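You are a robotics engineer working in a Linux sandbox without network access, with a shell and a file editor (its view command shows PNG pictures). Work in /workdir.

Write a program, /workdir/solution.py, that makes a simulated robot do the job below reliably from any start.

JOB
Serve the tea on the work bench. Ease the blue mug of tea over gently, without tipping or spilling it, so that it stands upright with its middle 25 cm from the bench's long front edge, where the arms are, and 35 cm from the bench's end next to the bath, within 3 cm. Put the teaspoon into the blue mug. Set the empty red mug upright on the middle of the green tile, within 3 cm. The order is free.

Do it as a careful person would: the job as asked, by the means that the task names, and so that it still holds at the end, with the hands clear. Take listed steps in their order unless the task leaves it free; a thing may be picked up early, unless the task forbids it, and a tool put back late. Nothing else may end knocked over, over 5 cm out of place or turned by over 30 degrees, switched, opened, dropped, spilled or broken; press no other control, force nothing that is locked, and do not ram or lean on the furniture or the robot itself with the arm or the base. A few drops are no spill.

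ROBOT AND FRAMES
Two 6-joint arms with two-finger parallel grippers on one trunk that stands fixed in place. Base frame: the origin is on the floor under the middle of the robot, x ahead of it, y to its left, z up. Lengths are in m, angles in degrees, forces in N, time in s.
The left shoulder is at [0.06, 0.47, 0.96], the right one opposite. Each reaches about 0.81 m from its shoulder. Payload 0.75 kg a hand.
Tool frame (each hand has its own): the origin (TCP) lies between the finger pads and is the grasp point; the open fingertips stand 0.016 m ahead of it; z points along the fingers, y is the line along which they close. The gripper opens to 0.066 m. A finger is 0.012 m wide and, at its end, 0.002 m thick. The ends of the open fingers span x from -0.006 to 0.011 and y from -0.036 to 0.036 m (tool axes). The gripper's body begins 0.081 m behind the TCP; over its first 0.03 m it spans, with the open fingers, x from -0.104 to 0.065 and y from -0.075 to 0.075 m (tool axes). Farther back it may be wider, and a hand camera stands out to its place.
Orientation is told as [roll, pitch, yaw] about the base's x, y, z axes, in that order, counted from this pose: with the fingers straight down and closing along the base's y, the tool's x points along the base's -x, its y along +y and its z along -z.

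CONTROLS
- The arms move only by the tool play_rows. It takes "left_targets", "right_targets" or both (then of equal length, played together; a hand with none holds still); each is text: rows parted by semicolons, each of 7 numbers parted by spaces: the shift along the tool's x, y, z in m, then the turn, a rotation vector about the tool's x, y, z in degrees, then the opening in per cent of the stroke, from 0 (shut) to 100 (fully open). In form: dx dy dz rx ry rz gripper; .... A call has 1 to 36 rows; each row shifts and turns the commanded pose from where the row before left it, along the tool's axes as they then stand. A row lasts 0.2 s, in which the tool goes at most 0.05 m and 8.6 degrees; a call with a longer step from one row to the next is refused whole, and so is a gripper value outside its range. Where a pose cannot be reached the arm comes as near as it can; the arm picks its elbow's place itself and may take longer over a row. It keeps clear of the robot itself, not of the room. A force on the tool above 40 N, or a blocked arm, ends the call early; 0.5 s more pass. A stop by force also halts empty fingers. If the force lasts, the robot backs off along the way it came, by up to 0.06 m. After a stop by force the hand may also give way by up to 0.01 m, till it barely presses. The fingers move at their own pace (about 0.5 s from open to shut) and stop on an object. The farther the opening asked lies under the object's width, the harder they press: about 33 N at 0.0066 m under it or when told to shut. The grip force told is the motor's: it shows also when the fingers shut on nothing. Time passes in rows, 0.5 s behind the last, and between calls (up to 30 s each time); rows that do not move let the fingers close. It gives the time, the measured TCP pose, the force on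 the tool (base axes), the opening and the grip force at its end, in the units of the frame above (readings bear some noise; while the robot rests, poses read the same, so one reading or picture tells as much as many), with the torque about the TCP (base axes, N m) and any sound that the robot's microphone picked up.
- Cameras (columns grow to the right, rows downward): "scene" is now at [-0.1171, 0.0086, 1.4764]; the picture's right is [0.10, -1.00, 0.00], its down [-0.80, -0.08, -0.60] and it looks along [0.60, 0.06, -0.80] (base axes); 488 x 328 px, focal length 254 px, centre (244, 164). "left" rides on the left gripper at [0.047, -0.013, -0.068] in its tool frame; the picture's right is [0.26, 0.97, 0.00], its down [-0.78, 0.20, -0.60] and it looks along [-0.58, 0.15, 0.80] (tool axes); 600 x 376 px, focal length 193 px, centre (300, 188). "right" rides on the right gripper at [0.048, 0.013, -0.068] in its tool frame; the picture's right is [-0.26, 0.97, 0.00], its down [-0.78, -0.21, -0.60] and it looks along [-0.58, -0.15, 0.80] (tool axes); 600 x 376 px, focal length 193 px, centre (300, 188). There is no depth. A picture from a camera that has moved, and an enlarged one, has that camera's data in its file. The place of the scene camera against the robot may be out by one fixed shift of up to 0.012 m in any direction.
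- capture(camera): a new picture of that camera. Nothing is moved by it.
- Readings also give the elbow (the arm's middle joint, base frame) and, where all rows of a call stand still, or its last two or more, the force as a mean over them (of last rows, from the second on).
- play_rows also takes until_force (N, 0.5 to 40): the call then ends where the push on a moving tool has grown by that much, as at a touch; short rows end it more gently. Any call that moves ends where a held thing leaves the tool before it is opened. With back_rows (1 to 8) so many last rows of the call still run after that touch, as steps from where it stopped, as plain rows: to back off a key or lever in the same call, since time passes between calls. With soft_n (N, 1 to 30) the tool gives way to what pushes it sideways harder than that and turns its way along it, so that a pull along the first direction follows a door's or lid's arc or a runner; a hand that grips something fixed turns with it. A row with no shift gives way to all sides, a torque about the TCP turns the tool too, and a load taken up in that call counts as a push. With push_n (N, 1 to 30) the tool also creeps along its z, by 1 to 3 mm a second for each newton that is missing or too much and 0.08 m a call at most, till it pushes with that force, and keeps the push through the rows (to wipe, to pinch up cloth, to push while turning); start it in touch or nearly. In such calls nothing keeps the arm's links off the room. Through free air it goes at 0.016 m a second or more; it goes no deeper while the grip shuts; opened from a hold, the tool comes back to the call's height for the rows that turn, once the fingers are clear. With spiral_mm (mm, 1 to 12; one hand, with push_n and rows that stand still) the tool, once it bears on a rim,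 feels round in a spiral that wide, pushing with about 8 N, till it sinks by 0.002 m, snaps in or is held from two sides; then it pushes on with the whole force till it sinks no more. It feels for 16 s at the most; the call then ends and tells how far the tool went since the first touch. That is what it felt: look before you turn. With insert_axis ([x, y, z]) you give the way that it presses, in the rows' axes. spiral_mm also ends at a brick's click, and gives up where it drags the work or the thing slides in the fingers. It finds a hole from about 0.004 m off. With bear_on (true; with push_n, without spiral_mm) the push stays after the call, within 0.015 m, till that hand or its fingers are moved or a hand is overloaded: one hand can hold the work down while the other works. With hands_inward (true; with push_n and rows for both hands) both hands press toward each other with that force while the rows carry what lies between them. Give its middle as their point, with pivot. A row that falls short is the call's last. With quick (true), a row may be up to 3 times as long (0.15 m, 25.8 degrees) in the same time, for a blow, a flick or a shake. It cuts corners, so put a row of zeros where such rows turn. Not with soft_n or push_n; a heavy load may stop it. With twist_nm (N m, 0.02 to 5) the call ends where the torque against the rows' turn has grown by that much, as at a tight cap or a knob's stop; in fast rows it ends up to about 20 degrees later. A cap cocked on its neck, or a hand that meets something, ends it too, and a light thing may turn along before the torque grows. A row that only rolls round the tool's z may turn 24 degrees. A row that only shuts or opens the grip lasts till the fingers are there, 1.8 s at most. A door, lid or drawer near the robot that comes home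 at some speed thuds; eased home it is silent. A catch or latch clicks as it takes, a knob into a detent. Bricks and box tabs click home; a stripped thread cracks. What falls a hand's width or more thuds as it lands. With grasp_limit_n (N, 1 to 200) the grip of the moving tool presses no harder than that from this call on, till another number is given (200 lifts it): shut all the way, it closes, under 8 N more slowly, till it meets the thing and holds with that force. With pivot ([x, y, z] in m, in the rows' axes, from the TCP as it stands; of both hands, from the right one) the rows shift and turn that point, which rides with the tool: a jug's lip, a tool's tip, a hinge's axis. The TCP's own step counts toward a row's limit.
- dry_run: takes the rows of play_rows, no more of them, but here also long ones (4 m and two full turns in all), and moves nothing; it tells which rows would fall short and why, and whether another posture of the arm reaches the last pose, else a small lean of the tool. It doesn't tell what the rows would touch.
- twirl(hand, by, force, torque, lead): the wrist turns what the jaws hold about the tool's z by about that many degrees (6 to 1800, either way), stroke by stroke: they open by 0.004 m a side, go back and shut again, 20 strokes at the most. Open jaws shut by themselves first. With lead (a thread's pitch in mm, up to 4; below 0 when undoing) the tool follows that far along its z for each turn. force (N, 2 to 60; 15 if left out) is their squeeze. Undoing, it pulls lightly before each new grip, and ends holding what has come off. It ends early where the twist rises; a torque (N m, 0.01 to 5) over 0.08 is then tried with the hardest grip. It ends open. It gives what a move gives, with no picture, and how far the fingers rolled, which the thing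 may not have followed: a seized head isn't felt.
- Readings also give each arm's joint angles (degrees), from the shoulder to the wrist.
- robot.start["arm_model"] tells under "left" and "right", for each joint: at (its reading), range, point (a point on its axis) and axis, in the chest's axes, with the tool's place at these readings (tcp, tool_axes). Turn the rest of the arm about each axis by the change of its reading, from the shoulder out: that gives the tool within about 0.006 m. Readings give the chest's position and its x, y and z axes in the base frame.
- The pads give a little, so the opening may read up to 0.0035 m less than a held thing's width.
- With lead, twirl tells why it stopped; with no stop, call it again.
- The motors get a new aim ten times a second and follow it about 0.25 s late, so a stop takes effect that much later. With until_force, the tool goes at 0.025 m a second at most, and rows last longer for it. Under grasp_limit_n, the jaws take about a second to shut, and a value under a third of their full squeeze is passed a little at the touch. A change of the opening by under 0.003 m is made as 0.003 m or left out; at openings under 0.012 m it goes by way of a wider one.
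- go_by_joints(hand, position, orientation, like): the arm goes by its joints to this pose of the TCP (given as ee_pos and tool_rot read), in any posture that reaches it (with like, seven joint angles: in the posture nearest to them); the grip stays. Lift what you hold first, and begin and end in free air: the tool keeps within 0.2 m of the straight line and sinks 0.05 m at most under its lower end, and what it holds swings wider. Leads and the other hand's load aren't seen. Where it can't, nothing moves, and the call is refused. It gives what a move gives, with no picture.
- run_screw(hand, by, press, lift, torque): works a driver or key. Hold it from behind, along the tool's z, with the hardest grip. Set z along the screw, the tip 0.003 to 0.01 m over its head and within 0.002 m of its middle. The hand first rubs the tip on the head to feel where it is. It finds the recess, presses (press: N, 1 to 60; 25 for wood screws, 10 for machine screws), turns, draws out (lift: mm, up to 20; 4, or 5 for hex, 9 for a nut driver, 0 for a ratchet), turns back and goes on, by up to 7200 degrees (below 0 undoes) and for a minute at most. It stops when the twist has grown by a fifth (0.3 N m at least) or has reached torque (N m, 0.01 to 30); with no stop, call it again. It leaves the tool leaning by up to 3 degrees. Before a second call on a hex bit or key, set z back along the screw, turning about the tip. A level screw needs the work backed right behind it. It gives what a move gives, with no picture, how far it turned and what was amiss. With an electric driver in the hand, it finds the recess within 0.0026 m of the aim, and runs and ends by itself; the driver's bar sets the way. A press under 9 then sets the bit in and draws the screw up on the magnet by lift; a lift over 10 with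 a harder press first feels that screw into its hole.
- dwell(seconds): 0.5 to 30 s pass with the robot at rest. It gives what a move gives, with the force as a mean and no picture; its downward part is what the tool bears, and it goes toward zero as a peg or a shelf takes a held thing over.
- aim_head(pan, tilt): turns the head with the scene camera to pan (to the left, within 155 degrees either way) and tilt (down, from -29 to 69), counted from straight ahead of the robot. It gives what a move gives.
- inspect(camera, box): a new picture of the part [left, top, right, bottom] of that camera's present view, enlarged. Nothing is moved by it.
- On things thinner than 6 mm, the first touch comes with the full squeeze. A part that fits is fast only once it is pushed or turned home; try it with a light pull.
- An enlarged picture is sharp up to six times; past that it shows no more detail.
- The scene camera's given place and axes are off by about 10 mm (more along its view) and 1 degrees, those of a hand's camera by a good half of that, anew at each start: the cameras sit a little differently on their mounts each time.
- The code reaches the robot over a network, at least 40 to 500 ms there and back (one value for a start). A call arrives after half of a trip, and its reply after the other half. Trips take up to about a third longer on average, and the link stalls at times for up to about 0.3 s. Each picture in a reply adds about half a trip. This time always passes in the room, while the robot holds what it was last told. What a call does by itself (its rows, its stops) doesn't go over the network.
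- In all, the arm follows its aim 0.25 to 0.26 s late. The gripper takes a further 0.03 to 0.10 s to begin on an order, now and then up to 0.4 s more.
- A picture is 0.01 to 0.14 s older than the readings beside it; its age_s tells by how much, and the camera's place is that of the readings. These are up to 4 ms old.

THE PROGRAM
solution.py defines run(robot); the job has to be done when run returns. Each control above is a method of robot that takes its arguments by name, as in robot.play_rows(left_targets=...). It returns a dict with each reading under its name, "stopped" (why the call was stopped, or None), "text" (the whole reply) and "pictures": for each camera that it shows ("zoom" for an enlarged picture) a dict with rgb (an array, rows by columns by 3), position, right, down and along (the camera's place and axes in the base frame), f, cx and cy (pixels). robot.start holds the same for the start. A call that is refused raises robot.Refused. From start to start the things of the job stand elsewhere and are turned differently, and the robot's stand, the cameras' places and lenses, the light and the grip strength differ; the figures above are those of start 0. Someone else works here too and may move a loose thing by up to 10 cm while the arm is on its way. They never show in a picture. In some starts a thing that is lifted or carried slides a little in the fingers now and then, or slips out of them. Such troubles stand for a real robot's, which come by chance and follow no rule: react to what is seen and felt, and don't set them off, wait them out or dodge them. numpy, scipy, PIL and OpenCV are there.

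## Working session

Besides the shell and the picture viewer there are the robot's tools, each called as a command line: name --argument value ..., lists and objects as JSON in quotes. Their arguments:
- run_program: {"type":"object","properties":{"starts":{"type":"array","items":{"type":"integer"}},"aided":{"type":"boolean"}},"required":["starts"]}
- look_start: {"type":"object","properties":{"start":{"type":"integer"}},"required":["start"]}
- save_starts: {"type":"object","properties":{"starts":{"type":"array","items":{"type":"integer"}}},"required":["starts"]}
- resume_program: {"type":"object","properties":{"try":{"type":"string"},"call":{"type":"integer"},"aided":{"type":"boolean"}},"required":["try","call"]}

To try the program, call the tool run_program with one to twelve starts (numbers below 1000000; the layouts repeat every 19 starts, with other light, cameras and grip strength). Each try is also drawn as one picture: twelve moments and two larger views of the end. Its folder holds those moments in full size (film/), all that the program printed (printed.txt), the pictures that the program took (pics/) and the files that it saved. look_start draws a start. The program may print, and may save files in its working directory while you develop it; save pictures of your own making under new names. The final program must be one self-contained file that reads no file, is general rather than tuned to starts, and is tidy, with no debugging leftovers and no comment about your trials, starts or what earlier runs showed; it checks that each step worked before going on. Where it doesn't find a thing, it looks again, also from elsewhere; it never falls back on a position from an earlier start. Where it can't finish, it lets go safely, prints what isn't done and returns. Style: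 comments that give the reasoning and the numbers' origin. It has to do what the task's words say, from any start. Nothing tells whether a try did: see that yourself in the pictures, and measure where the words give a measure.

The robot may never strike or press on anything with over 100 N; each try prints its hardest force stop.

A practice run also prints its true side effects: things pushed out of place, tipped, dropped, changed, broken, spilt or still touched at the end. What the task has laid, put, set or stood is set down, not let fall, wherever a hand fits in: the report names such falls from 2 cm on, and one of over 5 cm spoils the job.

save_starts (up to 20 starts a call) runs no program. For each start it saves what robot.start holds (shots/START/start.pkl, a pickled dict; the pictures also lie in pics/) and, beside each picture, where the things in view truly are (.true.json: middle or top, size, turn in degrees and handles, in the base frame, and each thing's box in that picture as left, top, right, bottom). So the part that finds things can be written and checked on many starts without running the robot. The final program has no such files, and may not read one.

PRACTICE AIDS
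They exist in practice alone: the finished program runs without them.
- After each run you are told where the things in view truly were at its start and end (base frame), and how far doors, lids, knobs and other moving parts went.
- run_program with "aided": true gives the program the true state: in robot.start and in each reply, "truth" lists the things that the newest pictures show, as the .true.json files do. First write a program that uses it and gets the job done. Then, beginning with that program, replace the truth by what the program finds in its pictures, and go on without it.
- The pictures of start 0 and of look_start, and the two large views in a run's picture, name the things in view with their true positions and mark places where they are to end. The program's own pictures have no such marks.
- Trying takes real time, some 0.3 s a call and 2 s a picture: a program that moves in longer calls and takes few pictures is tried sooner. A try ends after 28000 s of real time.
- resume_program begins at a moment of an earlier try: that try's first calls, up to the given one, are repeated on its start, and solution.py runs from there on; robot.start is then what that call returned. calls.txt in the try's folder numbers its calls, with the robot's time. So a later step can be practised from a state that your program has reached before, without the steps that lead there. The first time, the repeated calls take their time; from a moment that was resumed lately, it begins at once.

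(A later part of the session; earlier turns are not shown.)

```bash
cd /workdir; cat src/a_head.py src/b_vision.py
```

```text
"""Serve the tea: red mug onto the tile, blue mug to its place, teaspoon into the blue mug.

The head camera surveys the bench, one step is planned from what it shows and carried out, the hands go home,
and the bench is surveyed again, till the survey shows all three parts done. So a thing that was moved or that
slipped is simply dealt with from where it is now.

The cameras and the arms' readings are a centimetre and some degrees off, which is more than a grasp allows.
So the bench top is the one reference: the head camera is placed by the bench's edges and the tile, and a
hand's camera by the wood grain that the head camera has mapped. That also tells where the hand truly is.

Lengths are in metres and angles in degrees, in the base frame unless said otherwise.
"""

import copy
import itertools
from collections import namedtuple
from functools import partial

import cv2
import numpy as np
from scipy.ndimage import gaussian_filter1d
from scipy.optimize import least_squares, minimize
from scipy.spatial.transform import Rotation

# The sizes of the things, as measured on them. Their places always come from the pictures.
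BENCH = 0.86                                # height of the bench top
TILE_SIDE, TILE_TOP = 0.15, BENCH + 0.007
MUG_RADIUS, MUG_HEIGHT = 0.039, 0.095
RIM_RADIUS = 0.037                          # to the middle of the 4 mm wall
# The middle line of a mug's handle: (distance from the mug's axis, height).
HANDLE = np.array([(.048, .082), (.056, .083), (.066, .078), (.072, .068), (.0735, .055),
                   (.071, .042), (.063, .028), (.052, .019)])
# The lying teaspoon from its handle's end to its bowl's tip: (distance from its middle, half width, height).
SPOON = np.array([(-.070, .0030, .002), (-.060, .0042, .002), (-.040, .0035, .003),
                  (-.025, .0030, .005), (.000, .0023, .009), (.018, .0023, .012),
                  (.026, .0070, .012), (.034, .0120, .012), (.045, .0145, .012),
                  (.056, .0125, .012), (.065, .0075, .012), (.070, .0010, .012)])
SPOON_TIP = np.array([0.070, 0, 0.012])

GOAL_FROM_CORNER = np.array([0.25, 0.35])   # the job's measures, from the front edge and from the bath's end
FAR_CORNER = np.array([0.75, 0.6])          # things are sought from the bench's corner to here: the arms' reach
UP = np.array([0.0, 0.0, 1.0])

NAMES = {'red': 'red mug', 'blue': 'blue mug', 'spoon': 'teaspoon'}
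JOBS = {'red': 'the red mug on the middle of the tile', 'blue': 'the blue mug in its place',
        'spoon': 'the teaspoon in the blue mug'}


class Setback(Exception):
    """A step did not work out; the hands withdraw and the bench is surveyed anew."""


# ------------------------------------------------------------------ geometry

def turn(axis, degrees):
    return Rotation.from_euler(axis, degrees, degrees=True).as_matrix()


def heading(degrees):
    """Level unit vector(s) at that angle from the base's x."""
    a = np.radians(degrees)
    return np.stack([np.cos(a), np.sin(a), 0 * a], -1)


def bearing(vector):
    return np.degrees(np.arctan2(vector[1], vector[0]))


def wrap(degrees):
    return (degrees + 180) % 360 - 180


def apart(a, b):
    """Distance as seen from above."""
    return np.linalg.norm(np.asarray(a)[..., :2] - np.asarray(b)[..., :2], axis=-1)


def points(x, y, z):
    return np.stack(np.broadcast_arrays(x, y, z), -1).astype(float)


def ramp(value, low, high):
    """0 at `low`, 1 at `high`: a soft threshold, which keeps the place of a border to a part of a pixel."""
    return np.clip((value - low) / (high - low), 0, 1).astype(np.float32)


# Each thing tells by gap() how far given points are from it, and by strayed() how far it is from an earlier sight.

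class Mug(namedtuple('Mug', 'at yaw handle_seen')):
    """`at` is the middle of its foot, `yaw` the bearing of its handle, `handle_seen` how well that showed."""

    def gap(self, where):
        handle = apart(where, self.at + 0.06 * heading(self.yaw)) - 0.018    # a post that holds the handle's loop
        side = np.minimum(apart(where, self.at) - MUG_RADIUS, handle)
        return np.maximum(side, where[..., 2] - self.at[2] - MUG_HEIGHT)

    def strayed(self, before):
        return apart(self.at, before.at)


class Tile(namedtuple('Tile', 'at yaw')):
    """`at` is the middle of its top."""

    def gap(self, where):
        beyond = np.abs((where - self.at) @ turn('z', self.yaw))[..., :2] - TILE_SIDE / 2
        side = np.linalg.norm(np.maximum(beyond, 0), axis=-1) + np.minimum(beyond.max(-1), 0)
        return np.maximum(side, where[..., 2] - TILE_TOP)


class Spoon(namedtuple('Spoon', 'at yaw')):
    """`at` is on the bench under its middle, `yaw` the bearing of its bowl."""

    def gap(self, where):
        u = np.linspace(SPOON[0, 0], SPOON[-1, 0], 15)
        side = apart(where[..., None, :], self.at + u[:, None] * heading(self.yaw)) - np.interp(u, *SPOON.T[:2])
        return np.maximum(side.min(-1), where[..., 2] - BENCH - 0.015)

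    def strayed(self, before):
        # Its place along its length is less sure, and matters less to the grasp. A degree moves its ends by 1 mm.
        along, across, _ = np.abs((self.at - before.at) @ turn('z', before.yaw))
        return max(along / 2.5, across, 0.001 * abs(wrap(self.yaw - before.yaw)))


class Hang(namedtuple('Hang', 'tip droop')):
    """The held spoon in the tool frame: its bowl's tip, and its angle from the tool's -x toward the tool's z."""


# ------------------------------------------------------------------ pictures

class View:
    """A picture with its pinhole camera."""

    WOOD = np.array([200, 155, 95], np.float32)     # the bench top's colour in neutral light

    def __init__(self, picture):
        self.position = np.array(picture['position'], float)
        self.axes = np.array([picture['right'], picture['down'], picture['along']], float).T
        self.f = picture['f']
        self.centre = np.array([picture['cx'], picture['cy']], float)
        # The bench top serves as a grey card: scaled to its known colour, a picture loses its cast and exposure.
        self.rgb = picture['rgb'].astype(np.float32)
        r, g, b = np.moveaxis(self.rgb, -1, 0)
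        wood = (r > 1.25 * b) & (g > 0.6 * r) & (g < r) & (r > 0.5 * np.percentile(r, 90))
        if wood.mean() > 0.03:
            self.rgb *= self.WOOD / np.median(self.rgb[wood], axis=0)

    def moved(self, change):
        """The same picture with the camera shifted by change[:3] and turned by change[3:6]."""
        view = copy.copy(self)
        view.position = self.position + change[:3]
        view.axes = Rotation.from_rotvec(change[3:6], degrees=True).as_matrix() @ self.axes
        return view

    def pixels(self, where):
        local = (where - self.position) @ self.axes
        return self.centre + self.f * local[..., :2] / np.maximum(local[..., 2:], 1e-3)

    def on_bench(self, px, height=BENCH):
        """Where the pixels' rays meet a level plane."""
        ray = np.concatenate([(px - self.centre) / self.f, np.ones_like(px[..., :1])], -1) @ self.axes.T
        return self.position + ray * (height - self.position[2]) / ray[..., 2:]

    def edges(self, where, along):
        """Pixels and outward normals of outline points that run anticlockwise along `along`."""
        px = self.pixels(where)
        tangent = self.pixels(where + 1e-4 * along) - px
        tangent /= np.linalg.norm(tangent, axis=-1, keepdims=True) + 1e-12
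        return px, tangent[..., ::-1] * [-1, 1]

    def colour(self, name):
        """How much each pixel has that colour, from 0 to 1.

        Ratios of channels hold in light and shade. Wood has redness 0.12 and warmth 0.34, and each ramp lies
        between those and the thing's own ratio.
        """
        r, g, b = np.moveaxis(self.rgb, -1, 0)
        redness, warmth = (r - g) / (r + g + 10), (r - b) / (r + b + 10)
        if name == 'red':
            return ramp(redness, 0.19, 0.40)
        if name == 'blue':
            return ramp(warmth, 0.14, -0.08)
        if name == 'green':
            return ramp(redness, 0.05, -0.05) * ramp(g, 30, 70)
        return ramp(warmth, 0.12, 0.28) * ramp(redness, 0.02, 0.07) * ramp(redness, 0.30, 0.22) * ramp(r, 90, 170)


def stitch(pictures, f=800):
    """One large picture from enlarged parts of one view; at this focal length a pixel is about 1 mm of bench."""
    size = np.array(pictures[0]['rgb'].shape[1::-1])
    corners = np.array([(np.array([[0, 0], size]) - [p['cx'], p['cy']]) * f / p['f'] for p in pictures])
    low, high = corners[:, 0].min(0), corners[:, 1].max(0)
    whole = np.zeros((*(high - low).astype(int)[::-1], 3), np.uint8)
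    for p, corner in zip(pictures, corners[:, 0]):
        scale = f / p['f']
        shift = corner - low + (scale - 1) / 2
        cv2.warpAffine(p['rgb'], np.c_[scale * np.eye(2), shift], whole.shape[1::-1], whole,
                       cv2.INTER_LINEAR, cv2.BORDER_TRANSPARENT)
    return dict(pictures[0], rgb=whole, f=f, cx=-low[0], cy=-low[1])


def sample(image, px, outside=np.nan):
    """The image at the pixels px, whose centres lie at +0.5."""
    flat = np.clip(px.reshape(-1, 2) - 0.5, -9, 9999).astype(np.float32)
    count = len(flat)
    flat = np.resize(flat, (-(-count // 1024), 1024, 2))     # remap takes no side over 32767
    values = cv2.remap(image, flat, None, cv2.INTER_LINEAR, borderValue=(outside,) * 4)
    return values.reshape(-1, *image.shape[2:])[:count].reshape(px.shape[:-1] + image.shape[2:])


def bench_grid(low, high, step):
    x, y = np.meshgrid(np.arange(low[0], high[0], step), np.arange(low[1], high[1], step), indexing='ij')
    return points(x, y, BENCH)


def mapped(view, image, grid):
    """The image laid onto a plane grid of points, which takes the perspective out."""
    return sample(image, view.pixels(grid), outside=0)


def contrast(inside, px, out, depths):
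    """How much more `inside` is just within an outline than just outside, per outline point."""
    return np.mean([np.nan_to_num(sample(inside, px - d * out) - sample(inside, px + d * out))
                    for d in depths], axis=0)


def fit_outlines(parts, guess, spread, reaches):
    """Adjust parameters till outlines lie on the borders of their colours; gives them and each outline's score.

    `parts` are pairs of a colour image and a function from the parameters to an outline. `spread` says how far
    each parameter may be from its guess. Each round seeks the borders within a shorter reach (pixels), and gives
    little weight to those that are faint or far off, where something else is in front.
    """
    x = guess = np.array(guess, float)
    for reach in reaches:
        offsets = np.arange(-reach, reach + 0.1, 0.25)
        borders = []
        for inside, outline in parts:
            px, out = outline(x)
            step = contrast(inside, px + out * offsets[:, None, None], out, (0.6, 1.2, 1.8))
            borders.append((px + out * offsets[step.argmax(0), None], out, ramp(step.max(0), 0.2, 0.6)))
        px, out, trust = map(np.concatenate, zip(*borders))

        def misses(x):
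            return ((np.concatenate([outline(x)[0] for _, outline in parts]) - px) * out).sum(-1)

        for _ in range(2):
            weight = np.sqrt(trust) / (1 + (misses(x) / (0.5 * reach)) ** 2)
            x = least_squares(lambda x: np.r_[weight * misses(x), (x - guess) / spread], x, x_scale=spread).x
    return x, [contrast(inside, *outline(x), (1.5, 3)).mean() for inside, outline in parts]


# ------------------------------------------------------------------ finding the mugs and the tile

def mug_outline(view, foot, lean=(0, 0)):
    """The border of the mug's coloured wall: near half of the foot, near half of the rim and both sides."""
    foot = np.asarray(foot, float)[..., None, :]
    axes = Rotation.from_rotvec([*lean, 0], degrees=True).as_matrix()
    eye = (view.position - foot) @ axes
    facing = np.degrees(np.arctan2(eye[..., 1], eye[..., 0]))
    half = np.degrees(np.arccos(np.minimum(MUG_RADIUS / apart(eye, 0 * eye), 1)))
    arc, side, one = np.linspace(-0.9, 0.9, 20), np.linspace(0.008, 0.09, 12), np.ones(12)
    angle = facing + half * np.r_[arc, arc, one, -one]
    radius = np.repeat([MUG_RADIUS - 0.0015, MUG_RADIUS], [20, 44])          # the foot's edge is rounded
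    height = np.r_[np.repeat([0.001, MUG_HEIGHT - 0.001], 20), side, side]
    where = heading(angle) * radius[:, None] + UP * height[:, None]
    along = (heading(angle + 90) * np.repeat([1, -1, 0], [20, 20, 24])[:, None]
             + UP * np.repeat([0, 1, -1], [40, 12, 12])[:, None])
    return view.edges(foot + where @ axes.T, along @ axes.T)


def handle_bearing(view, inside, foot):
    """The bearing at which the most of a handle shows beyond the mug's wall, and how well it shows.

    A bearing at which the handle would show and does not counts against itself, so a handle that is nowhere to
    be seen is taken to be in line with the mug.
    """
    angles = np.arange(0, 360, 2.0)
    where = foot + heading(angles)[:, None] * HANDLE[:, :1] + UP * HANDLE[:, 1:]
    ring = foot + heading(angles) * MUG_RADIUS
    hull = cv2.convexHull(view.pixels(np.r_[ring, ring + UP * MUG_HEIGHT]).astype(np.int32))
    beyond = 1 - cv2.dilate(cv2.fillConvexPoly(np.zeros_like(inside), hull, 1), np.ones((5, 5)))
    score = mapped(view, (inside - 0.3) * beyond, where).mean(1)
    score = gaussian_filter1d(score, 2, mode='wrap') + 0.1 * gaussian_filter1d(score, 15, mode='wrap')
    return wrap(angles[score.argmax()]), score.max()


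def find_mug(view, colour, low, high, tile, least):
    """The upright mug of that colour between two corners, if at least the share `least` of its outline shows."""
    inside = view.colour(colour)

    def match(feet):
        px, out = mug_outline(view, feet)
        millimetre = view.f / np.linalg.norm(feet - view.position, axis=1)[:, None, None] / 1000
        return contrast(inside, px, out * millimetre, (2, 4, 7)).mean(1)

    # Only places whose near wall would have some of the colour are worth matching.
    feet = bench_grid(low, high, 0.005).reshape(-1, 3)
    wall = feet + MUG_RADIUS * heading(bearing((view.position - feet).T)) + 0.07 * UP
    feet = feet[mapped(view, cv2.dilate(inside, np.ones((25, 25))), wall) > 0.5]
    if not len(feet):
        return None
    if tile:
        feet[tile.gap(feet) < 0, 2] = TILE_TOP
    x, _ = fit_outlines([(inside, lambda x: mug_outline(view, x[:3], x[3:]))],
                        [*feet[match(feet).argmax()], 0, 0], [0.05, 0.05, 0.001, 1, 1], (10, 6, 4, 3))
    note(colour, 'mug', x, 'score %.2f' % match(x[None, :3])[0], 'handle %.0f %.2f' % handle_bearing(view, inside, x[:3]))
    return Mug(x[:3], *handle_bearing(view, inside, x[:3])) if match(x[None, :3])[0] > least else None


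def tile_outline(view, middle, yaw):
    sides = yaw + np.repeat([0, 90, 180, 270], 16)
    along = heading(sides + 90)
    run = np.tile(np.linspace(-0.93, 0.93, 16), 4)[:, None]
    where = (heading(sides) + along * run) * (TILE_SIDE / 2 - 0.001)        # the glaze ends 1 mm short of the edge
    return view.edges(where + points(middle[..., :1], middle[..., 1:2], TILE_TOP), along)


def find_tile(view, low, high):
    """The green tile. It goes by the outline, a third of which will do, since mugs hide parts of it."""
    green = view.colour('green')
    grid = bench_grid(low, high, 0.005)
    share = cv2.blur(mapped(view, green, grid), (25, 25))
    middles = grid[share > max(0.2, 0.6 * share.max())]
    if not len(middles):
        return None
    yaws = np.arange(0, 90, 5)
    match = np.array([contrast(green, *tile_outline(view, middles, yaw), (3, 7)).mean(1) for yaw in yaws])
    i, j = np.unravel_index(match.argmax(), match.shape)
    x, (score,) = fit_outlines([(green, lambda x: tile_outline(view, x[:2], x[2]))],
                               [*middles[j, :2], yaws[i]], [0.1, 0.1, 20], (8, 5, 3))
    note('tile', x, 'score %.2f' % score)
    return Tile(points(x[0], x[1], TILE_TOP), x[2]) if score > 0.3 else None


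# ------------------------------------------------------------------ finding the spoon
# Polished steel has no colour of its own, so the spoon is found as a spoon-shaped patch that is not wood.

def is_wood(rgb):
    r, g, b = np.moveaxis(rgb, -1, 0)
    return (r > 1.2 * b) & (g > 0.62 * r) & (g < 0.95 * r) & (r > 85)


def oddness(picture):
    """How much each 1 mm cell of a map of the bench differs from the wood around it, from 0 to 1.

    The median over 51 mm is wider than the spoon's bowl. Grain and shadows change the brightness far more than
    the hue, hence the unequal scales. Off the wood all cells get one value, at which no shape can match.
    """
    around = cv2.medianBlur(np.clip(picture, 0, 255).astype(np.uint8), 51).astype(np.float32)
    r, g, b = np.moveaxis(np.log((picture + 15) / (around + 15)), -1, 0)
    odd = ramp(np.sqrt(g ** 2 + ((r - g) / 0.13) ** 2 + ((g - b) / 0.3) ** 2), 0.3, 1.2)
    odd[cv2.erode(is_wood(around).astype(np.uint8), np.ones((17, 17))) == 0] = 0.4
    return odd


def weighted(on, off):
    """A probe: points on a thing, whose weights add up to 1, and just off it, whose weights add up to -1."""
    on, off = np.concatenate(on), np.concatenate(off)
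    return np.r_[on, off], np.r_[np.full(len(on), 1 / len(on)), np.full(len(off), -1 / len(off))]


def spoon_profile(first):
    """Distance from the middle, half width and height of the spoon every 3 mm from `first` to its tip."""
    u = np.arange(first, 0.069, 0.003)
    return u, np.interp(u, SPOON[:, 0], SPOON[:, 1]), np.interp(u, SPOON[:, 0], SPOON[:, 2])


def best_match(odd, probe, weight, angles):
    """The score, place (from the map's corner) and angle at which a probe best fits a map of 1 mm cells.

    The search is in 2 mm cells, and the probe may reach 45 of them, 0.09 m, from its origin.
    """
    coarse = cv2.GaussianBlur(odd, (0, 0), 1.0)[::2, ::2]
    fits = []
    for angle in angles:
        kernel = np.zeros((91, 91), np.float32)
        np.add.at(kernel, tuple(np.rint((probe @ turn('z', angle).T)[:, :2].T / 0.002).astype(int) + 45), weight)
        _, score, _, (column, row) = cv2.minMaxLoc(cv2.matchTemplate(coarse, kernel, cv2.TM_CCORR))
        fits.append((score, 0.002 * np.array([row + 45, column + 45]), angle))
    return max(fits, key=lambda fit: fit[0])


def find_spoon(view, low, high, least):
    """The spoon lying with its middle between two corners, if it scores over `least` (1 is a perfect match)."""
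    if np.any(high - low < 0.01):
        return None
    grid = bench_grid(low - 0.09, high + 0.09, 0.001) + 0.006 * UP          # at half of the spoon's height
    odd = oddness(mapped(view, view.rgb, grid))
    u, half, height = spoon_profile(-0.067)
    beyond = np.linspace(0.072, 0.080, 5)
    on = [points(u, k * half, height) for k in (-0.7, 0, 0.7)]
    off = [points(u, k * (half + gap), height) for k in (-1, 1) for gap in (0.003, 0.007)]
    off += [points(k * beyond, v, z) for k, z in ((-1, SPOON[0, 2]), (1, SPOON[-1, 2])) for v in (-0.003, 0, 0.003)]
    probe, weight = weighted(on, off)
    _, place, yaw = best_match(odd, probe, weight, range(0, 360, 4))
    odd = cv2.GaussianBlur(odd, (0, 0), 0.8)

    def misfit(x):
        """The fine fit takes each point at its own height, which matters from close by."""
        where = probe @ turn('z', x[2]).T + [x[0], x[1], BENCH]
        seen = view.on_bench(view.pixels(where), grid[0, 0, 2]) - grid[0, 0]
        return -weight @ sample(odd, seen[:, 1::-1] / 0.001 + 0.5, 0)

    guess = np.r_[grid[0, 0, :2] + place, yaw]
    simplex = guess + np.r_[np.zeros((1, 3)), np.diag([0.003, 0.003, 2])]
    fit = minimize(misfit, guess, method='Nelder-Mead', options=dict(initial_simplex=simplex, xatol=1e-4, fatol=1e-4))
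    note('spoon', fit.x, 'score %.2f' % -fit.fun)
    return Spoon(points(*fit.x[:2], BENCH), fit.x[2]) if -fit.fun > least else None


def find_hang(view, before, pose):
    """How the spoon hangs in the hand at `pose`: it is what `view` shows there and `before` does not.

    It can slide and swivel only in the plane between the pads, so its side view is sought in that plane, which
    has to face the camera within 60 degrees.
    """
    sight = pose.at - view.position
    if abs(sight @ pose.axes[:, 1]) < 0.5 * np.linalg.norm(sight):
        return None
    # The spoon's middle is sought within 4 cm of where the grasp puts it; the probe needs 9 cm more.
    along, up = np.meshgrid(np.arange(-0.11, 0.15, 0.001), np.arange(-0.15, 0.11, 0.001), indexing='ij')
    grid = points(-along, 0, -up)
    now, then = (mapped(v, v.rgb, pose.at + grid @ pose.axes.T) + 15 for v in (view, before))
    new = oddness(now / then * (View.WOOD + 15) - 15)
    u, half, top = spoon_profile(0.001)                                     # the fingers hide the rest
    depth, bowl = 0.9 * (half - half.min()), u > 0.026
    on = [points(u, top, 0)] + [points(u, top - k * depth, 0)[bowl] for k in (0.2, 0.4, 0.7)]
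    off = [points(u, edge, 0) for gap in (0.005, 0.009) for edge in (top + gap, top - depth - gap)]
    off += [points(np.linspace(0.076, 0.086, 6), z, 0) for z in (0.005, 0.008, 0.011, 0.014)]
    score, place, angle = best_match(new, *weighted(on, off), range(-90, 20, 3))
    along, up, _ = np.r_[place, 0] + turn('z', angle) @ SPOON_TIP[[0, 2, 1]]
    note('hang', grid[0, 0] - [along, 0, up], -angle, 'score %.2f' % score)
    return Hang(grid[0, 0] - [along, 0, up], -angle) if score > 0.3 else None


def spoon_in(view, mug):
    """How clearly, from 0 to 1, the handle of a spoon that leans in the mug shows.

    It is a straight streak, 5 cm long and under 9 mm wide, that runs through the mug's opening and differs from
    both its sides, be they tea, glaze or wood. The rim is such a streak too and is left out.
    """
    opening = bench_grid(mug.at - RIM_RADIUS, mug.at + RIM_RADIUS, 0.002) + MUG_HEIGHT * UP
    middles = view.pixels(opening[apart(opening, mug.at) < RIM_RADIUS])
    along = heading(np.arange(0, 180, 4))[:, None, None, :2] * view.f / np.linalg.norm(opening[0, 0] - view.position)
    streaks = middles[:, None] + along * np.linspace(-0.025, 0.025, 24)[:, None]
    level, across = np.log(view.rgb + 40), along[..., ::-1] * [-1, 1]
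    on, left, right = (sample(level, streaks + side * across, 0) for side in (0, -0.0045, 0.0045))
    to_left, to_right, step = (np.linalg.norm(a - b, axis=-1) for a, b in ((on, left), (on, right), (left, right)))
    off_rim = np.abs(apart(view.on_bench(streaks, opening[0, 0, 2]), mug.at) - RIM_RADIUS) > 0.004
    return (ramp(np.minimum(to_left, to_right) - step / 2, 0.04, 0.25) * off_rim).mean(-1).max()


# ------------------------------------------------------------------ placing the cameras

def bench_edge(view, wood, axis, span, across):
    """Two pixels on the edge at which the bench top begins along the base's x (axis 0) or y (axis 1)."""
    at, slope, run = np.meshgrid(np.arange(*span, 0.001), np.arange(-0.07, 0.071, 0.005),
                                 np.linspace(*across, 50), indexing='ij')
    at = at + slope * (run - np.mean(across))

    def line(inward):
        return view.pixels(points(*(at + inward, run)[::1 - 2 * axis], BENCH))

    score = sum(sample(wood, line(d), 0) - sample(wood, line(-d), 0) for d in (0.001, 0.003, 0.008)).mean(-1)
    return line(0)[np.unravel_index(score.argmax(), score.shape)][[0, -1]]


def calibrate_scene(view):
    """The head camera's correction and the bench's front corner by the bath, which is to the robot's right.

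    The bench's edges are square to the robot and the tile is a square of known size: that fixes the camera's
    turn and height. Its level shift stays unknown, but moves all things and the goal alike.
    """
    wood, green = view.colour('wood'), view.colour('green')
    # The front edge lies between the robot's stand and half of the arms' reach, the end within the right arm's.
    front = bench_edge(view, wood, 0, (0.1, 0.42), (-0.3, 0.45))
    x0 = view.on_bench(front)[:, 0].mean()
    end = bench_edge(view, wood, 1, (-0.68, -0.25), (x0 + 0.02, 0.8))
    y0 = view.on_bench(end)[:, 1].mean()
    # The unknowns: camera shift and turn (twice their stated errors), the corner, the tile's middle and yaw.
    spread = np.array([1e-4, 1e-4, 0.02, 2, 2, 2, 0.1, 0.1, 0.1, 0.1, 20])

    def askew(x):
        seen = view.moved(x).on_bench
        return np.r_[np.r_[seen(front)[:, 0] - x[6], seen(end)[:, 1] - x[7]] / 0.001, x[:6] / spread[:6]]

    x = least_squares(askew, [0] * 6 + [x0, y0], x_scale=spread[:8]).x
    tile = find_tile(view.moved(x), x[6:] + 0.02, FAR_CORNER)
    if tile is None:
        return None
    run = np.linspace(0.02, 1, 60)
    parts = [(green, lambda x: tile_outline(view.moved(x), x[8:10], x[10])),
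             (wood, lambda x: view.moved(x).edges(points(x[6], x[7] + 0.9 * run, BENCH), heading(-90))),
             (wood, lambda x: view.moved(x).edges(points(x[6] + 0.5 * run, x[7], BENCH), heading(0)))]
    x, scores = fit_outlines(parts, [*x, *tile.at[:2], tile.yaw], spread, (6, 4, 3, 2))
    note('calibration', x, np.array(scores))
    return (x[:6], x[6:8]) if min(scores) > 0.35 else None


class Grain:
    """The bench top's wood grain as seen from above, by which a hand's camera finds its true place."""

    STEP = 0.001        # a cell of the map, as fine as the head camera sees
    HALF = 22           # half of a patch, in cells: enough to hold a few marks

    def __init__(self, view, low, high):
        self.grid = bench_grid(low, high, self.STEP)
        self.pattern, _ = self.extract(view)

    def extract(self, view):
        """The marks of a few mm, which are finer than shadows and strongest in blue; and where bare wood shows."""
        rgb = mapped(view, view.rgb, self.grid)
        bare = cv2.erode(is_wood(rgb).astype(np.uint8), np.ones((7, 7)))
        level = np.log(rgb[..., 2] + 10)
        detail = cv2.GaussianBlur(level, (0, 0), 1.3) - cv2.GaussianBlur(level, (0, 0), 5)
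        return np.clip(detail, -0.15, 0.15) * bare, bare

    def matches(self, view, reach):
        """Pixels of bare patches and the spots on the bench, up to `reach` cells off, that look the same."""
        pattern, bare = self.extract(view)
        known, h = np.pad(self.pattern, reach), self.HALF
        pairs = []
        for i, j in itertools.product(*(range(h, side - h, 16) for side in pattern.shape)):
            here = self.grid[i, j]
            # Beyond 0.36 m a hand camera's pixel is over 2 mm, too coarse for the marks.
            if bare[i - h:i + h, j - h:j + h].mean() < 0.85 or apart(here, view.position) > 0.36:
                continue
            match = cv2.matchTemplate(known[i - h:i + h + 2 * reach, j - h:j + h + 2 * reach],
                                      pattern[i - h:i + h, j - h:j + h], cv2.TM_CCOEFF_NORMED)
            _, best, _, (v, u) = cv2.minMaxLoc(match)
            if best > 0.45:
                pairs.append([*view.pixels(here), *(here + self.STEP * np.array([u - reach, v - reach, 0]))])
        pairs = np.reshape(pairs, (-1, 5))
        return pairs[:, :2], pairs[:, 2:]

    def correction(self, view):
        """The change of the camera's place on which at least 20 patches, and two thirds of all, agree; or None.

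        Grain repeats, so the first guess is the best one of random triples. A camera that is 6 degrees and 2 cm
        off shifts the patches by up to 60 mm; the later rounds start closer.
        """
        x, spread = np.zeros(6), np.array([0.02] * 3 + [4] * 3)
        rng = np.random.default_rng(0)
        for reach in (60, 20, 6):
            px, spots = self.matches(view.moved(x), reach)
            if len(px) < 10:
                return None

            def misses(x, some=slice(None)):
                return view.moved(x).pixels(spots[some]) - px[some]

            def solve(some):
                return least_squares(lambda x: np.r_[misses(x, some).ravel(), x / spread], x, x_scale=spread).x

            def agreeing(x):
                return np.linalg.norm(misses(x), axis=1) < 1.5 + reach / 30

            guesses = [x] + [solve(rng.choice(len(px), 3, replace=False)) for _ in range(reach)]
            x = max(guesses, key=lambda x: agreeing(x).sum())
            for _ in range(2):
                x = solve(agreeing(x))
        note('grain', agreeing(x).sum(), 'of', len(px))
        return x if agreeing(x).sum() >= max(20, 2 / 3 * len(px)) else None


def finger_outline(camera, shift):
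    """The last 25 mm of both open fingers in the tool frame, for a camera that sits `shift` off its given place."""
    a, b = np.array([0.0085, 0.034, 0.016]), np.array([-0.0025, 0.034, 0.016])      # the corners of a fingertip
    back, front = np.array([0.194, 0.464, -1]), np.array([-0.290, 0.071, -1])       # the edges that run from them
    long, short = np.linspace(0.002, 0.025, 12)[:, None], np.linspace(0.15, 0.85, 12)[:, None]
    where = np.r_[a + long * back, a + short * (b - a), b + long * front]
    along, mirror = np.repeat([-back, b - a, front], 12, axis=0), np.array([1, -1, 1])
    return camera.edges(np.r_[where, where * mirror] - shift[..., None, :], np.r_[along, -along * mirror])


def mount_shift(camera, dark):
    """How far a hand's camera sits off its given place, by where it sees the fingers; and how well they fit."""
    span = np.arange(-0.021, 0.022, 0.003)          # three times the stated error
    shifts = np.stack(np.meshgrid(span, span, span), -1).reshape(-1, 3)
    guess = shifts[contrast(dark, *finger_outline(camera, shifts), (2, 5)).mean(1).argmax()]
    shift, (score,) = fit_outlines([(dark, partial(finger_outline, camera))], guess, [0.01] * 3, (8, 5, 3))
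    note('mount', shift, 'score %.2f' % score)
    return shift, score
```

```bash
cd /workdir; cat src/c_hand.py
```

```text
# ------------------------------------------------------------------ the hands

DOWN = np.diag([-1.0, 1.0, -1.0])                       # the tool's axes at orientation [0, 0, 0]
STROKE = 0.066
FINGERTIP = np.array([0.003, 0, 0.016])                 # between the fingers' ends, in the tool frame
UPPER_ARM, FOREARM, WRIST_TO_TCP = 0.306, 0.300, 0.200  # the links of the arm model
REACH = UPPER_ARM + FOREARM - 0.021                     # shoulder to wrist with the elbow still bent by 30 degrees
CLEAR = BENCH + 0.19                                    # a TCP this high passes over a mug with the spoon in it


class Pose(namedtuple('Pose', 'at axes')):
    def shifted(self, by):
        return Pose(self.at + by, self.axes)

    def backed(self, distance):
        return self.shifted(-distance * self.axes[:, 2])

    def rotation_to(self, other):
        """The rotation vector about this pose's own axes."""
        return Rotation.from_matrix(self.axes.T @ other.axes).as_rotvec(degrees=True)

    def angle_to(self, other):
        return np.linalg.norm(self.rotation_to(other))

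    def distance_to(self, other):
        return np.linalg.norm(other.at - self.at)

    def toward(self, other, share):
        turned = Rotation.from_rotvec(share * self.rotation_to(other), degrees=True).as_matrix()
        return Pose(self.at + share * (other.at - self.at), self.axes @ turned)


def tool_pose(at, azimuth, lean):
    """Fingers leaning from straight down toward `azimuth`; at a lean above 0 the camera is underneath."""
    return Pose(np.array(at, float), turn('z', azimuth) @ turn('y', -lean) @ DOWN)


def room(poses, opening, things):
    """The least gap between the gripper at any of these poses and any of these things.

    The gripper is taken as points on the fingers, which widen from their tips, and on the stated span of its body.
    """
    half = STROKE * opening / 200 + 0.002
    fingers = [FINGERTIP + [x * (0.006 + 0.25 * back), y * (half + min(0.46 * back, 0.025)), -back]
               for back in (0, 0.025, 0.05, 0.075) for x in (-1, 1) for y in (-1, 1)]
    rail = [(x, y, -0.081) for x in (-0.035, 0, 0.035) for y in np.linspace(-0.075, 0.075, 7)]
    stalks = [(x, y, z) for x, z in ((-0.104, -0.081), (-0.07, -0.081), (0.065, -0.06)) for y in (-0.025, 0, 0.025)]
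    where = np.array([pose.at + np.array(fingers + rail + stalks) @ pose.axes.T for pose in poses])
    return min([thing.gap(where).min() for thing in things], default=1)


class Hand:
    """One arm. It keeps three poses apart: `aim` is the command, `read()` the reading and `pose` the true one."""

    def __init__(self, robot, side):
        self.robot, self.side = robot, side
        self.sign = 1 if side == 'left' else -1
        self.shoulder = np.array([0.06, 0.47 * self.sign, 0.96])
        # At home the hand is well above the bench and out of the head camera's way.
        self.home = Pose(np.array([0.28, 0.5 * self.sign, BENCH + 0.3]), DOWN)
        self.reply = robot.start
        self.aim, self.opening = self.read(), 100
        self.offset, self.twist = np.zeros(3), np.eye(3)        # from the reading to the true pose
        self.camera = View(robot.start['pictures'][side])       # kept in the tool frame
        self.camera.position = (self.camera.position - self.aim.at) @ self.aim.axes
        self.camera.axes = self.aim.axes.T @ self.camera.axes
        self.brightest, self.finger_fit = self.camera.rgb.max(2), 0

    def read(self):
        axes = Rotation.from_euler('xyz', self.reply[self.side + '_tool_rot'], degrees=True).as_matrix()
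        return Pose(np.array(self.reply[self.side + '_ee_pos']), axes @ DOWN)

    @property
    def pose(self):
        read = self.read()
        return Pose(read.at + self.offset, read.axes @ self.twist)

    @property
    def width(self):
        return self.reply[self.side + '_width']

    def at_height(self, height):
        return Pose(points(*self.pose.at[:2], height), self.pose.axes)

    def as_read(self, pose):
        """What the arm reads when it truly is at `pose`."""
        return Pose(pose.at - self.offset, pose.axes @ self.twist.T)

    # -- what the arm can reach

    def azimuth(self, where):
        return bearing(where - self.shoulder)

    def forearm_axes(self, pose):
        """With the elbow up; z runs along the forearm."""
        to_wrist = pose.backed(WRIST_TO_TCP).at - self.shoulder
        span = np.linalg.norm(to_wrist)
        bend = np.arccos(min((FOREARM ** 2 + span ** 2 - UPPER_ARM ** 2) / (2 * FOREARM * span), 1))
        return turn('z', bearing(to_wrist)) @ turn('y', np.degrees(np.arccos(to_wrist[2] / span) + bend))

    def wrist_angles(self, pose):
        return Rotation.from_matrix(self.forearm_axes(pose).T @ pose.axes).as_euler('ZYZ', degrees=True)

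    def stretch(self, pose):
        return np.linalg.norm(self.as_read(pose).backed(WRIST_TO_TCP).at - self.shoulder)

    def reaches(self, poses):
        """Whether the wrist keeps off its stops (175, 126 and 175) and off the straight posture, where it flips."""
        for pose in poses:
            if not 0.2 < self.stretch(pose) < REACH:
                return False
            roll, bend, spin = self.wrist_angles(self.as_read(pose))
            if abs(roll) > 150 or not 18 < bend < 120 or abs(spin) > 168:
                return False
        return True

    def raised(self, pose):
        """The pose lifted clear of all things, and drawn in toward the shoulder if it is out of reach there."""
        pose = pose.shifted(max(CLEAR - pose.at[2], 0) * UP)
        while self.stretch(pose) > REACH:
            pose = pose.shifted(-0.005 * heading(self.azimuth(pose.backed(WRIST_TO_TCP).at)))
        return pose

    # -- moving; `step` is the way per row of 0.2 s, and so sets the speed

    def play(self, aims, opening=None, **options):
        """One row per aim; the opening changes evenly along them. Returns why it stopped early, if it did."""
        openings = np.linspace(self.opening, self.opening if opening is None else opening, len(aims) + 1)[1:]
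        for first in range(0, len(aims), 36):
            rows, last = [], self.aim
            for aim, percent in zip(aims[first:first + 36], openings[first:]):
                row = *(aim.at - last.at) @ last.axes, *last.rotation_to(aim), percent
                rows.append(' '.join(f'{number:.5f}' for number in row))
                last = aim
            self.reply = self.robot.play_rows(**{self.side + '_targets': ';'.join(rows)}, **options)
            self.aim, self.opening = last, percent
            note(self.side, 't', self.reply['time_s'], len(rows), 'rows aim', last.at, 'lag', ((self.read().at - last.at) * 1000).round(), last.rotation_to(self.read()).round(1), 'F', self.reply[self.side + '_wrist_force'], 'w', self.width, (self.reply['stopped'] or '')[:90])
            # After a stop the robot says where its command now lies: on the row's line, or at the reading.
            # A lag of 35 mm is more than friction and load explain: then the row fell short.
            stopped, read = self.reply['stopped'], self.read()
            if stopped and "row's line" in stopped:
                self.aim = Pose(min(aims, key=read.distance_to).at, read.axes)
            elif stopped or read.distance_to(last) > 0.035:
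                self.aim = read
            if stopped:
                return stopped
        return None

    def follow(self, aims, opening=None):
        if stopped := self.play(aims, opening):
            raise Setback(f'the {self.side} hand was {stopped}')

    def line(self, aim, step):
        """Aims in a straight line from the present one, turning by 6 degrees a row at most."""
        count = max(self.aim.distance_to(aim) / step, self.aim.angle_to(aim) / 6)
        return [self.aim.toward(aim, share) for share in np.linspace(0, 1, int(count) + 2)[1:]]

    def aim_for(self, pose):
        """The command that brings the hand to `pose` if it goes on trailing as it does now."""
        wanted, read = self.as_read(pose), self.read()
        return Pose(self.aim.at + wanted.at - read.at, wanted.axes @ read.axes.T @ self.aim.axes)

    def move(self, pose, step=0.015, opening=None):
        self.follow(self.line(self.aim_for(pose), step), opening)

    def settle(self, pose, within=0.0035, tries=2):
        """Make up for what the joints' friction has swallowed of the last move."""
        for _ in range(tries):
            if self.pose.distance_to(pose) > within or self.pose.angle_to(pose) > 3:
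                self.move(pose, 0.006)

    def travel(self, pose, step=0.04, opening=None):
        """Through free air: straight, the wrist's joints turning evenly, so that none meets its stop."""
        ends = self.aim, self.as_read(pose)
        a, b = (Pose(end.at, self.forearm_axes(end)) for end in ends)
        wrist_a, wrist_b = map(self.wrist_angles, ends)
        for count in itertools.count(int(a.distance_to(b) / step) + 2):
            shares = np.linspace(0, 1, count)
            wrists = Rotation.from_euler('ZYZ', np.linspace(wrist_a, wrist_b, count), degrees=True).as_matrix()
            aims = [Pose(at, axes @ wrist) for (at, axes), wrist in zip(map(partial(a.toward, b), shares), wrists)]
            if max(map(Pose.angle_to, aims, aims[1:])) < 200 * step:    # 8 degrees at the longest step; 8.6 may be
                break
        self.follow(aims[1:], opening)

    def grip(self, opening, rows=3):
        """Move the fingers and give them two more rows, as they begin up to half a second late."""
        self.play([self.aim] * rows, opening)       # a stop for letting go of a thing is no trouble here
        self.follow([self.aim] * 2)

    def touch_down(self, height, beyond):
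        """Sink till the hand is borne, which is expected with the TCP at `height` or up to `beyond` lower.

        Friction alone can set off a stop on force, so the way to `height` goes by position; the soft joints take
        up a few mm too many. The first move uses up the joints' lost motion, so that the second lands well.
        """
        for above in (0.007, 0.001):
            self.move(self.at_height(height + above), 0.003)
        self.play(self.line(self.aim_for(self.at_height(height - beyond)), 0.001), until_force=7)

    def withdraw(self):
        """Let go, draw the fingers out along their length, rise and go home."""
        if self.pose.at[2] < CLEAR - 0.02:
            if self.opening < 30:
                self.grip(36, rows=4)               # 24 mm: frees a handle, and still fits into a mug
            self.play(self.line(self.as_read(self.pose.backed(0.065)), 0.012))
            self.play(self.line(self.as_read(self.raised(self.pose)), 0.03))
        if self.aim.distance_to(self.home) > 0.001:
            self.twist = np.eye(3)
            self.travel(self.home.shifted(self.offset), opening=100)

    # -- looking

    def look(self, grain, needed=False):
        """A picture whose camera is placed by the bench's grain; this also tells where the hand truly is."""
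        view = View(self.robot.capture(camera=self.side)['pictures'][self.side])
        if self.finger_fit < 0.9 and self.opening == 100:
            # The open fingers are what is dark in all pictures. Over half of their outline has to show.
            self.brightest = np.maximum(self.brightest, view.rgb.max(2))
            shift, fit = mount_shift(self.camera, ramp(self.brightest, 170, 70))
            if fit > max(self.finger_fit, 0.55):
                self.camera.position, self.finger_fit = self.camera.position + shift, fit
        pose = self.pose
        view.position, view.axes = pose.at + pose.axes @ self.camera.position, pose.axes @ self.camera.axes
        change = grain.correction(view)
        if needed and (change is None or not self.finger_fit):
            raise Setback(f'the {self.side} camera cannot make out the bench or the fingers')
        if change is None:
            note('NO GRAIN')
            return view
        view = view.moved(change)
        axes, read = view.axes @ self.camera.axes.T, self.read()
        self.offset, self.twist = view.position - axes @ self.camera.position - read.at, read.axes.T @ axes
        note(self.side, 'true', self.pose.at, 'offset', (self.offset * 1000).round(1), 'twist', Rotation.from_matrix(axes @ read.axes.T).as_rotvec(degrees=True).round(1))
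        return view
```

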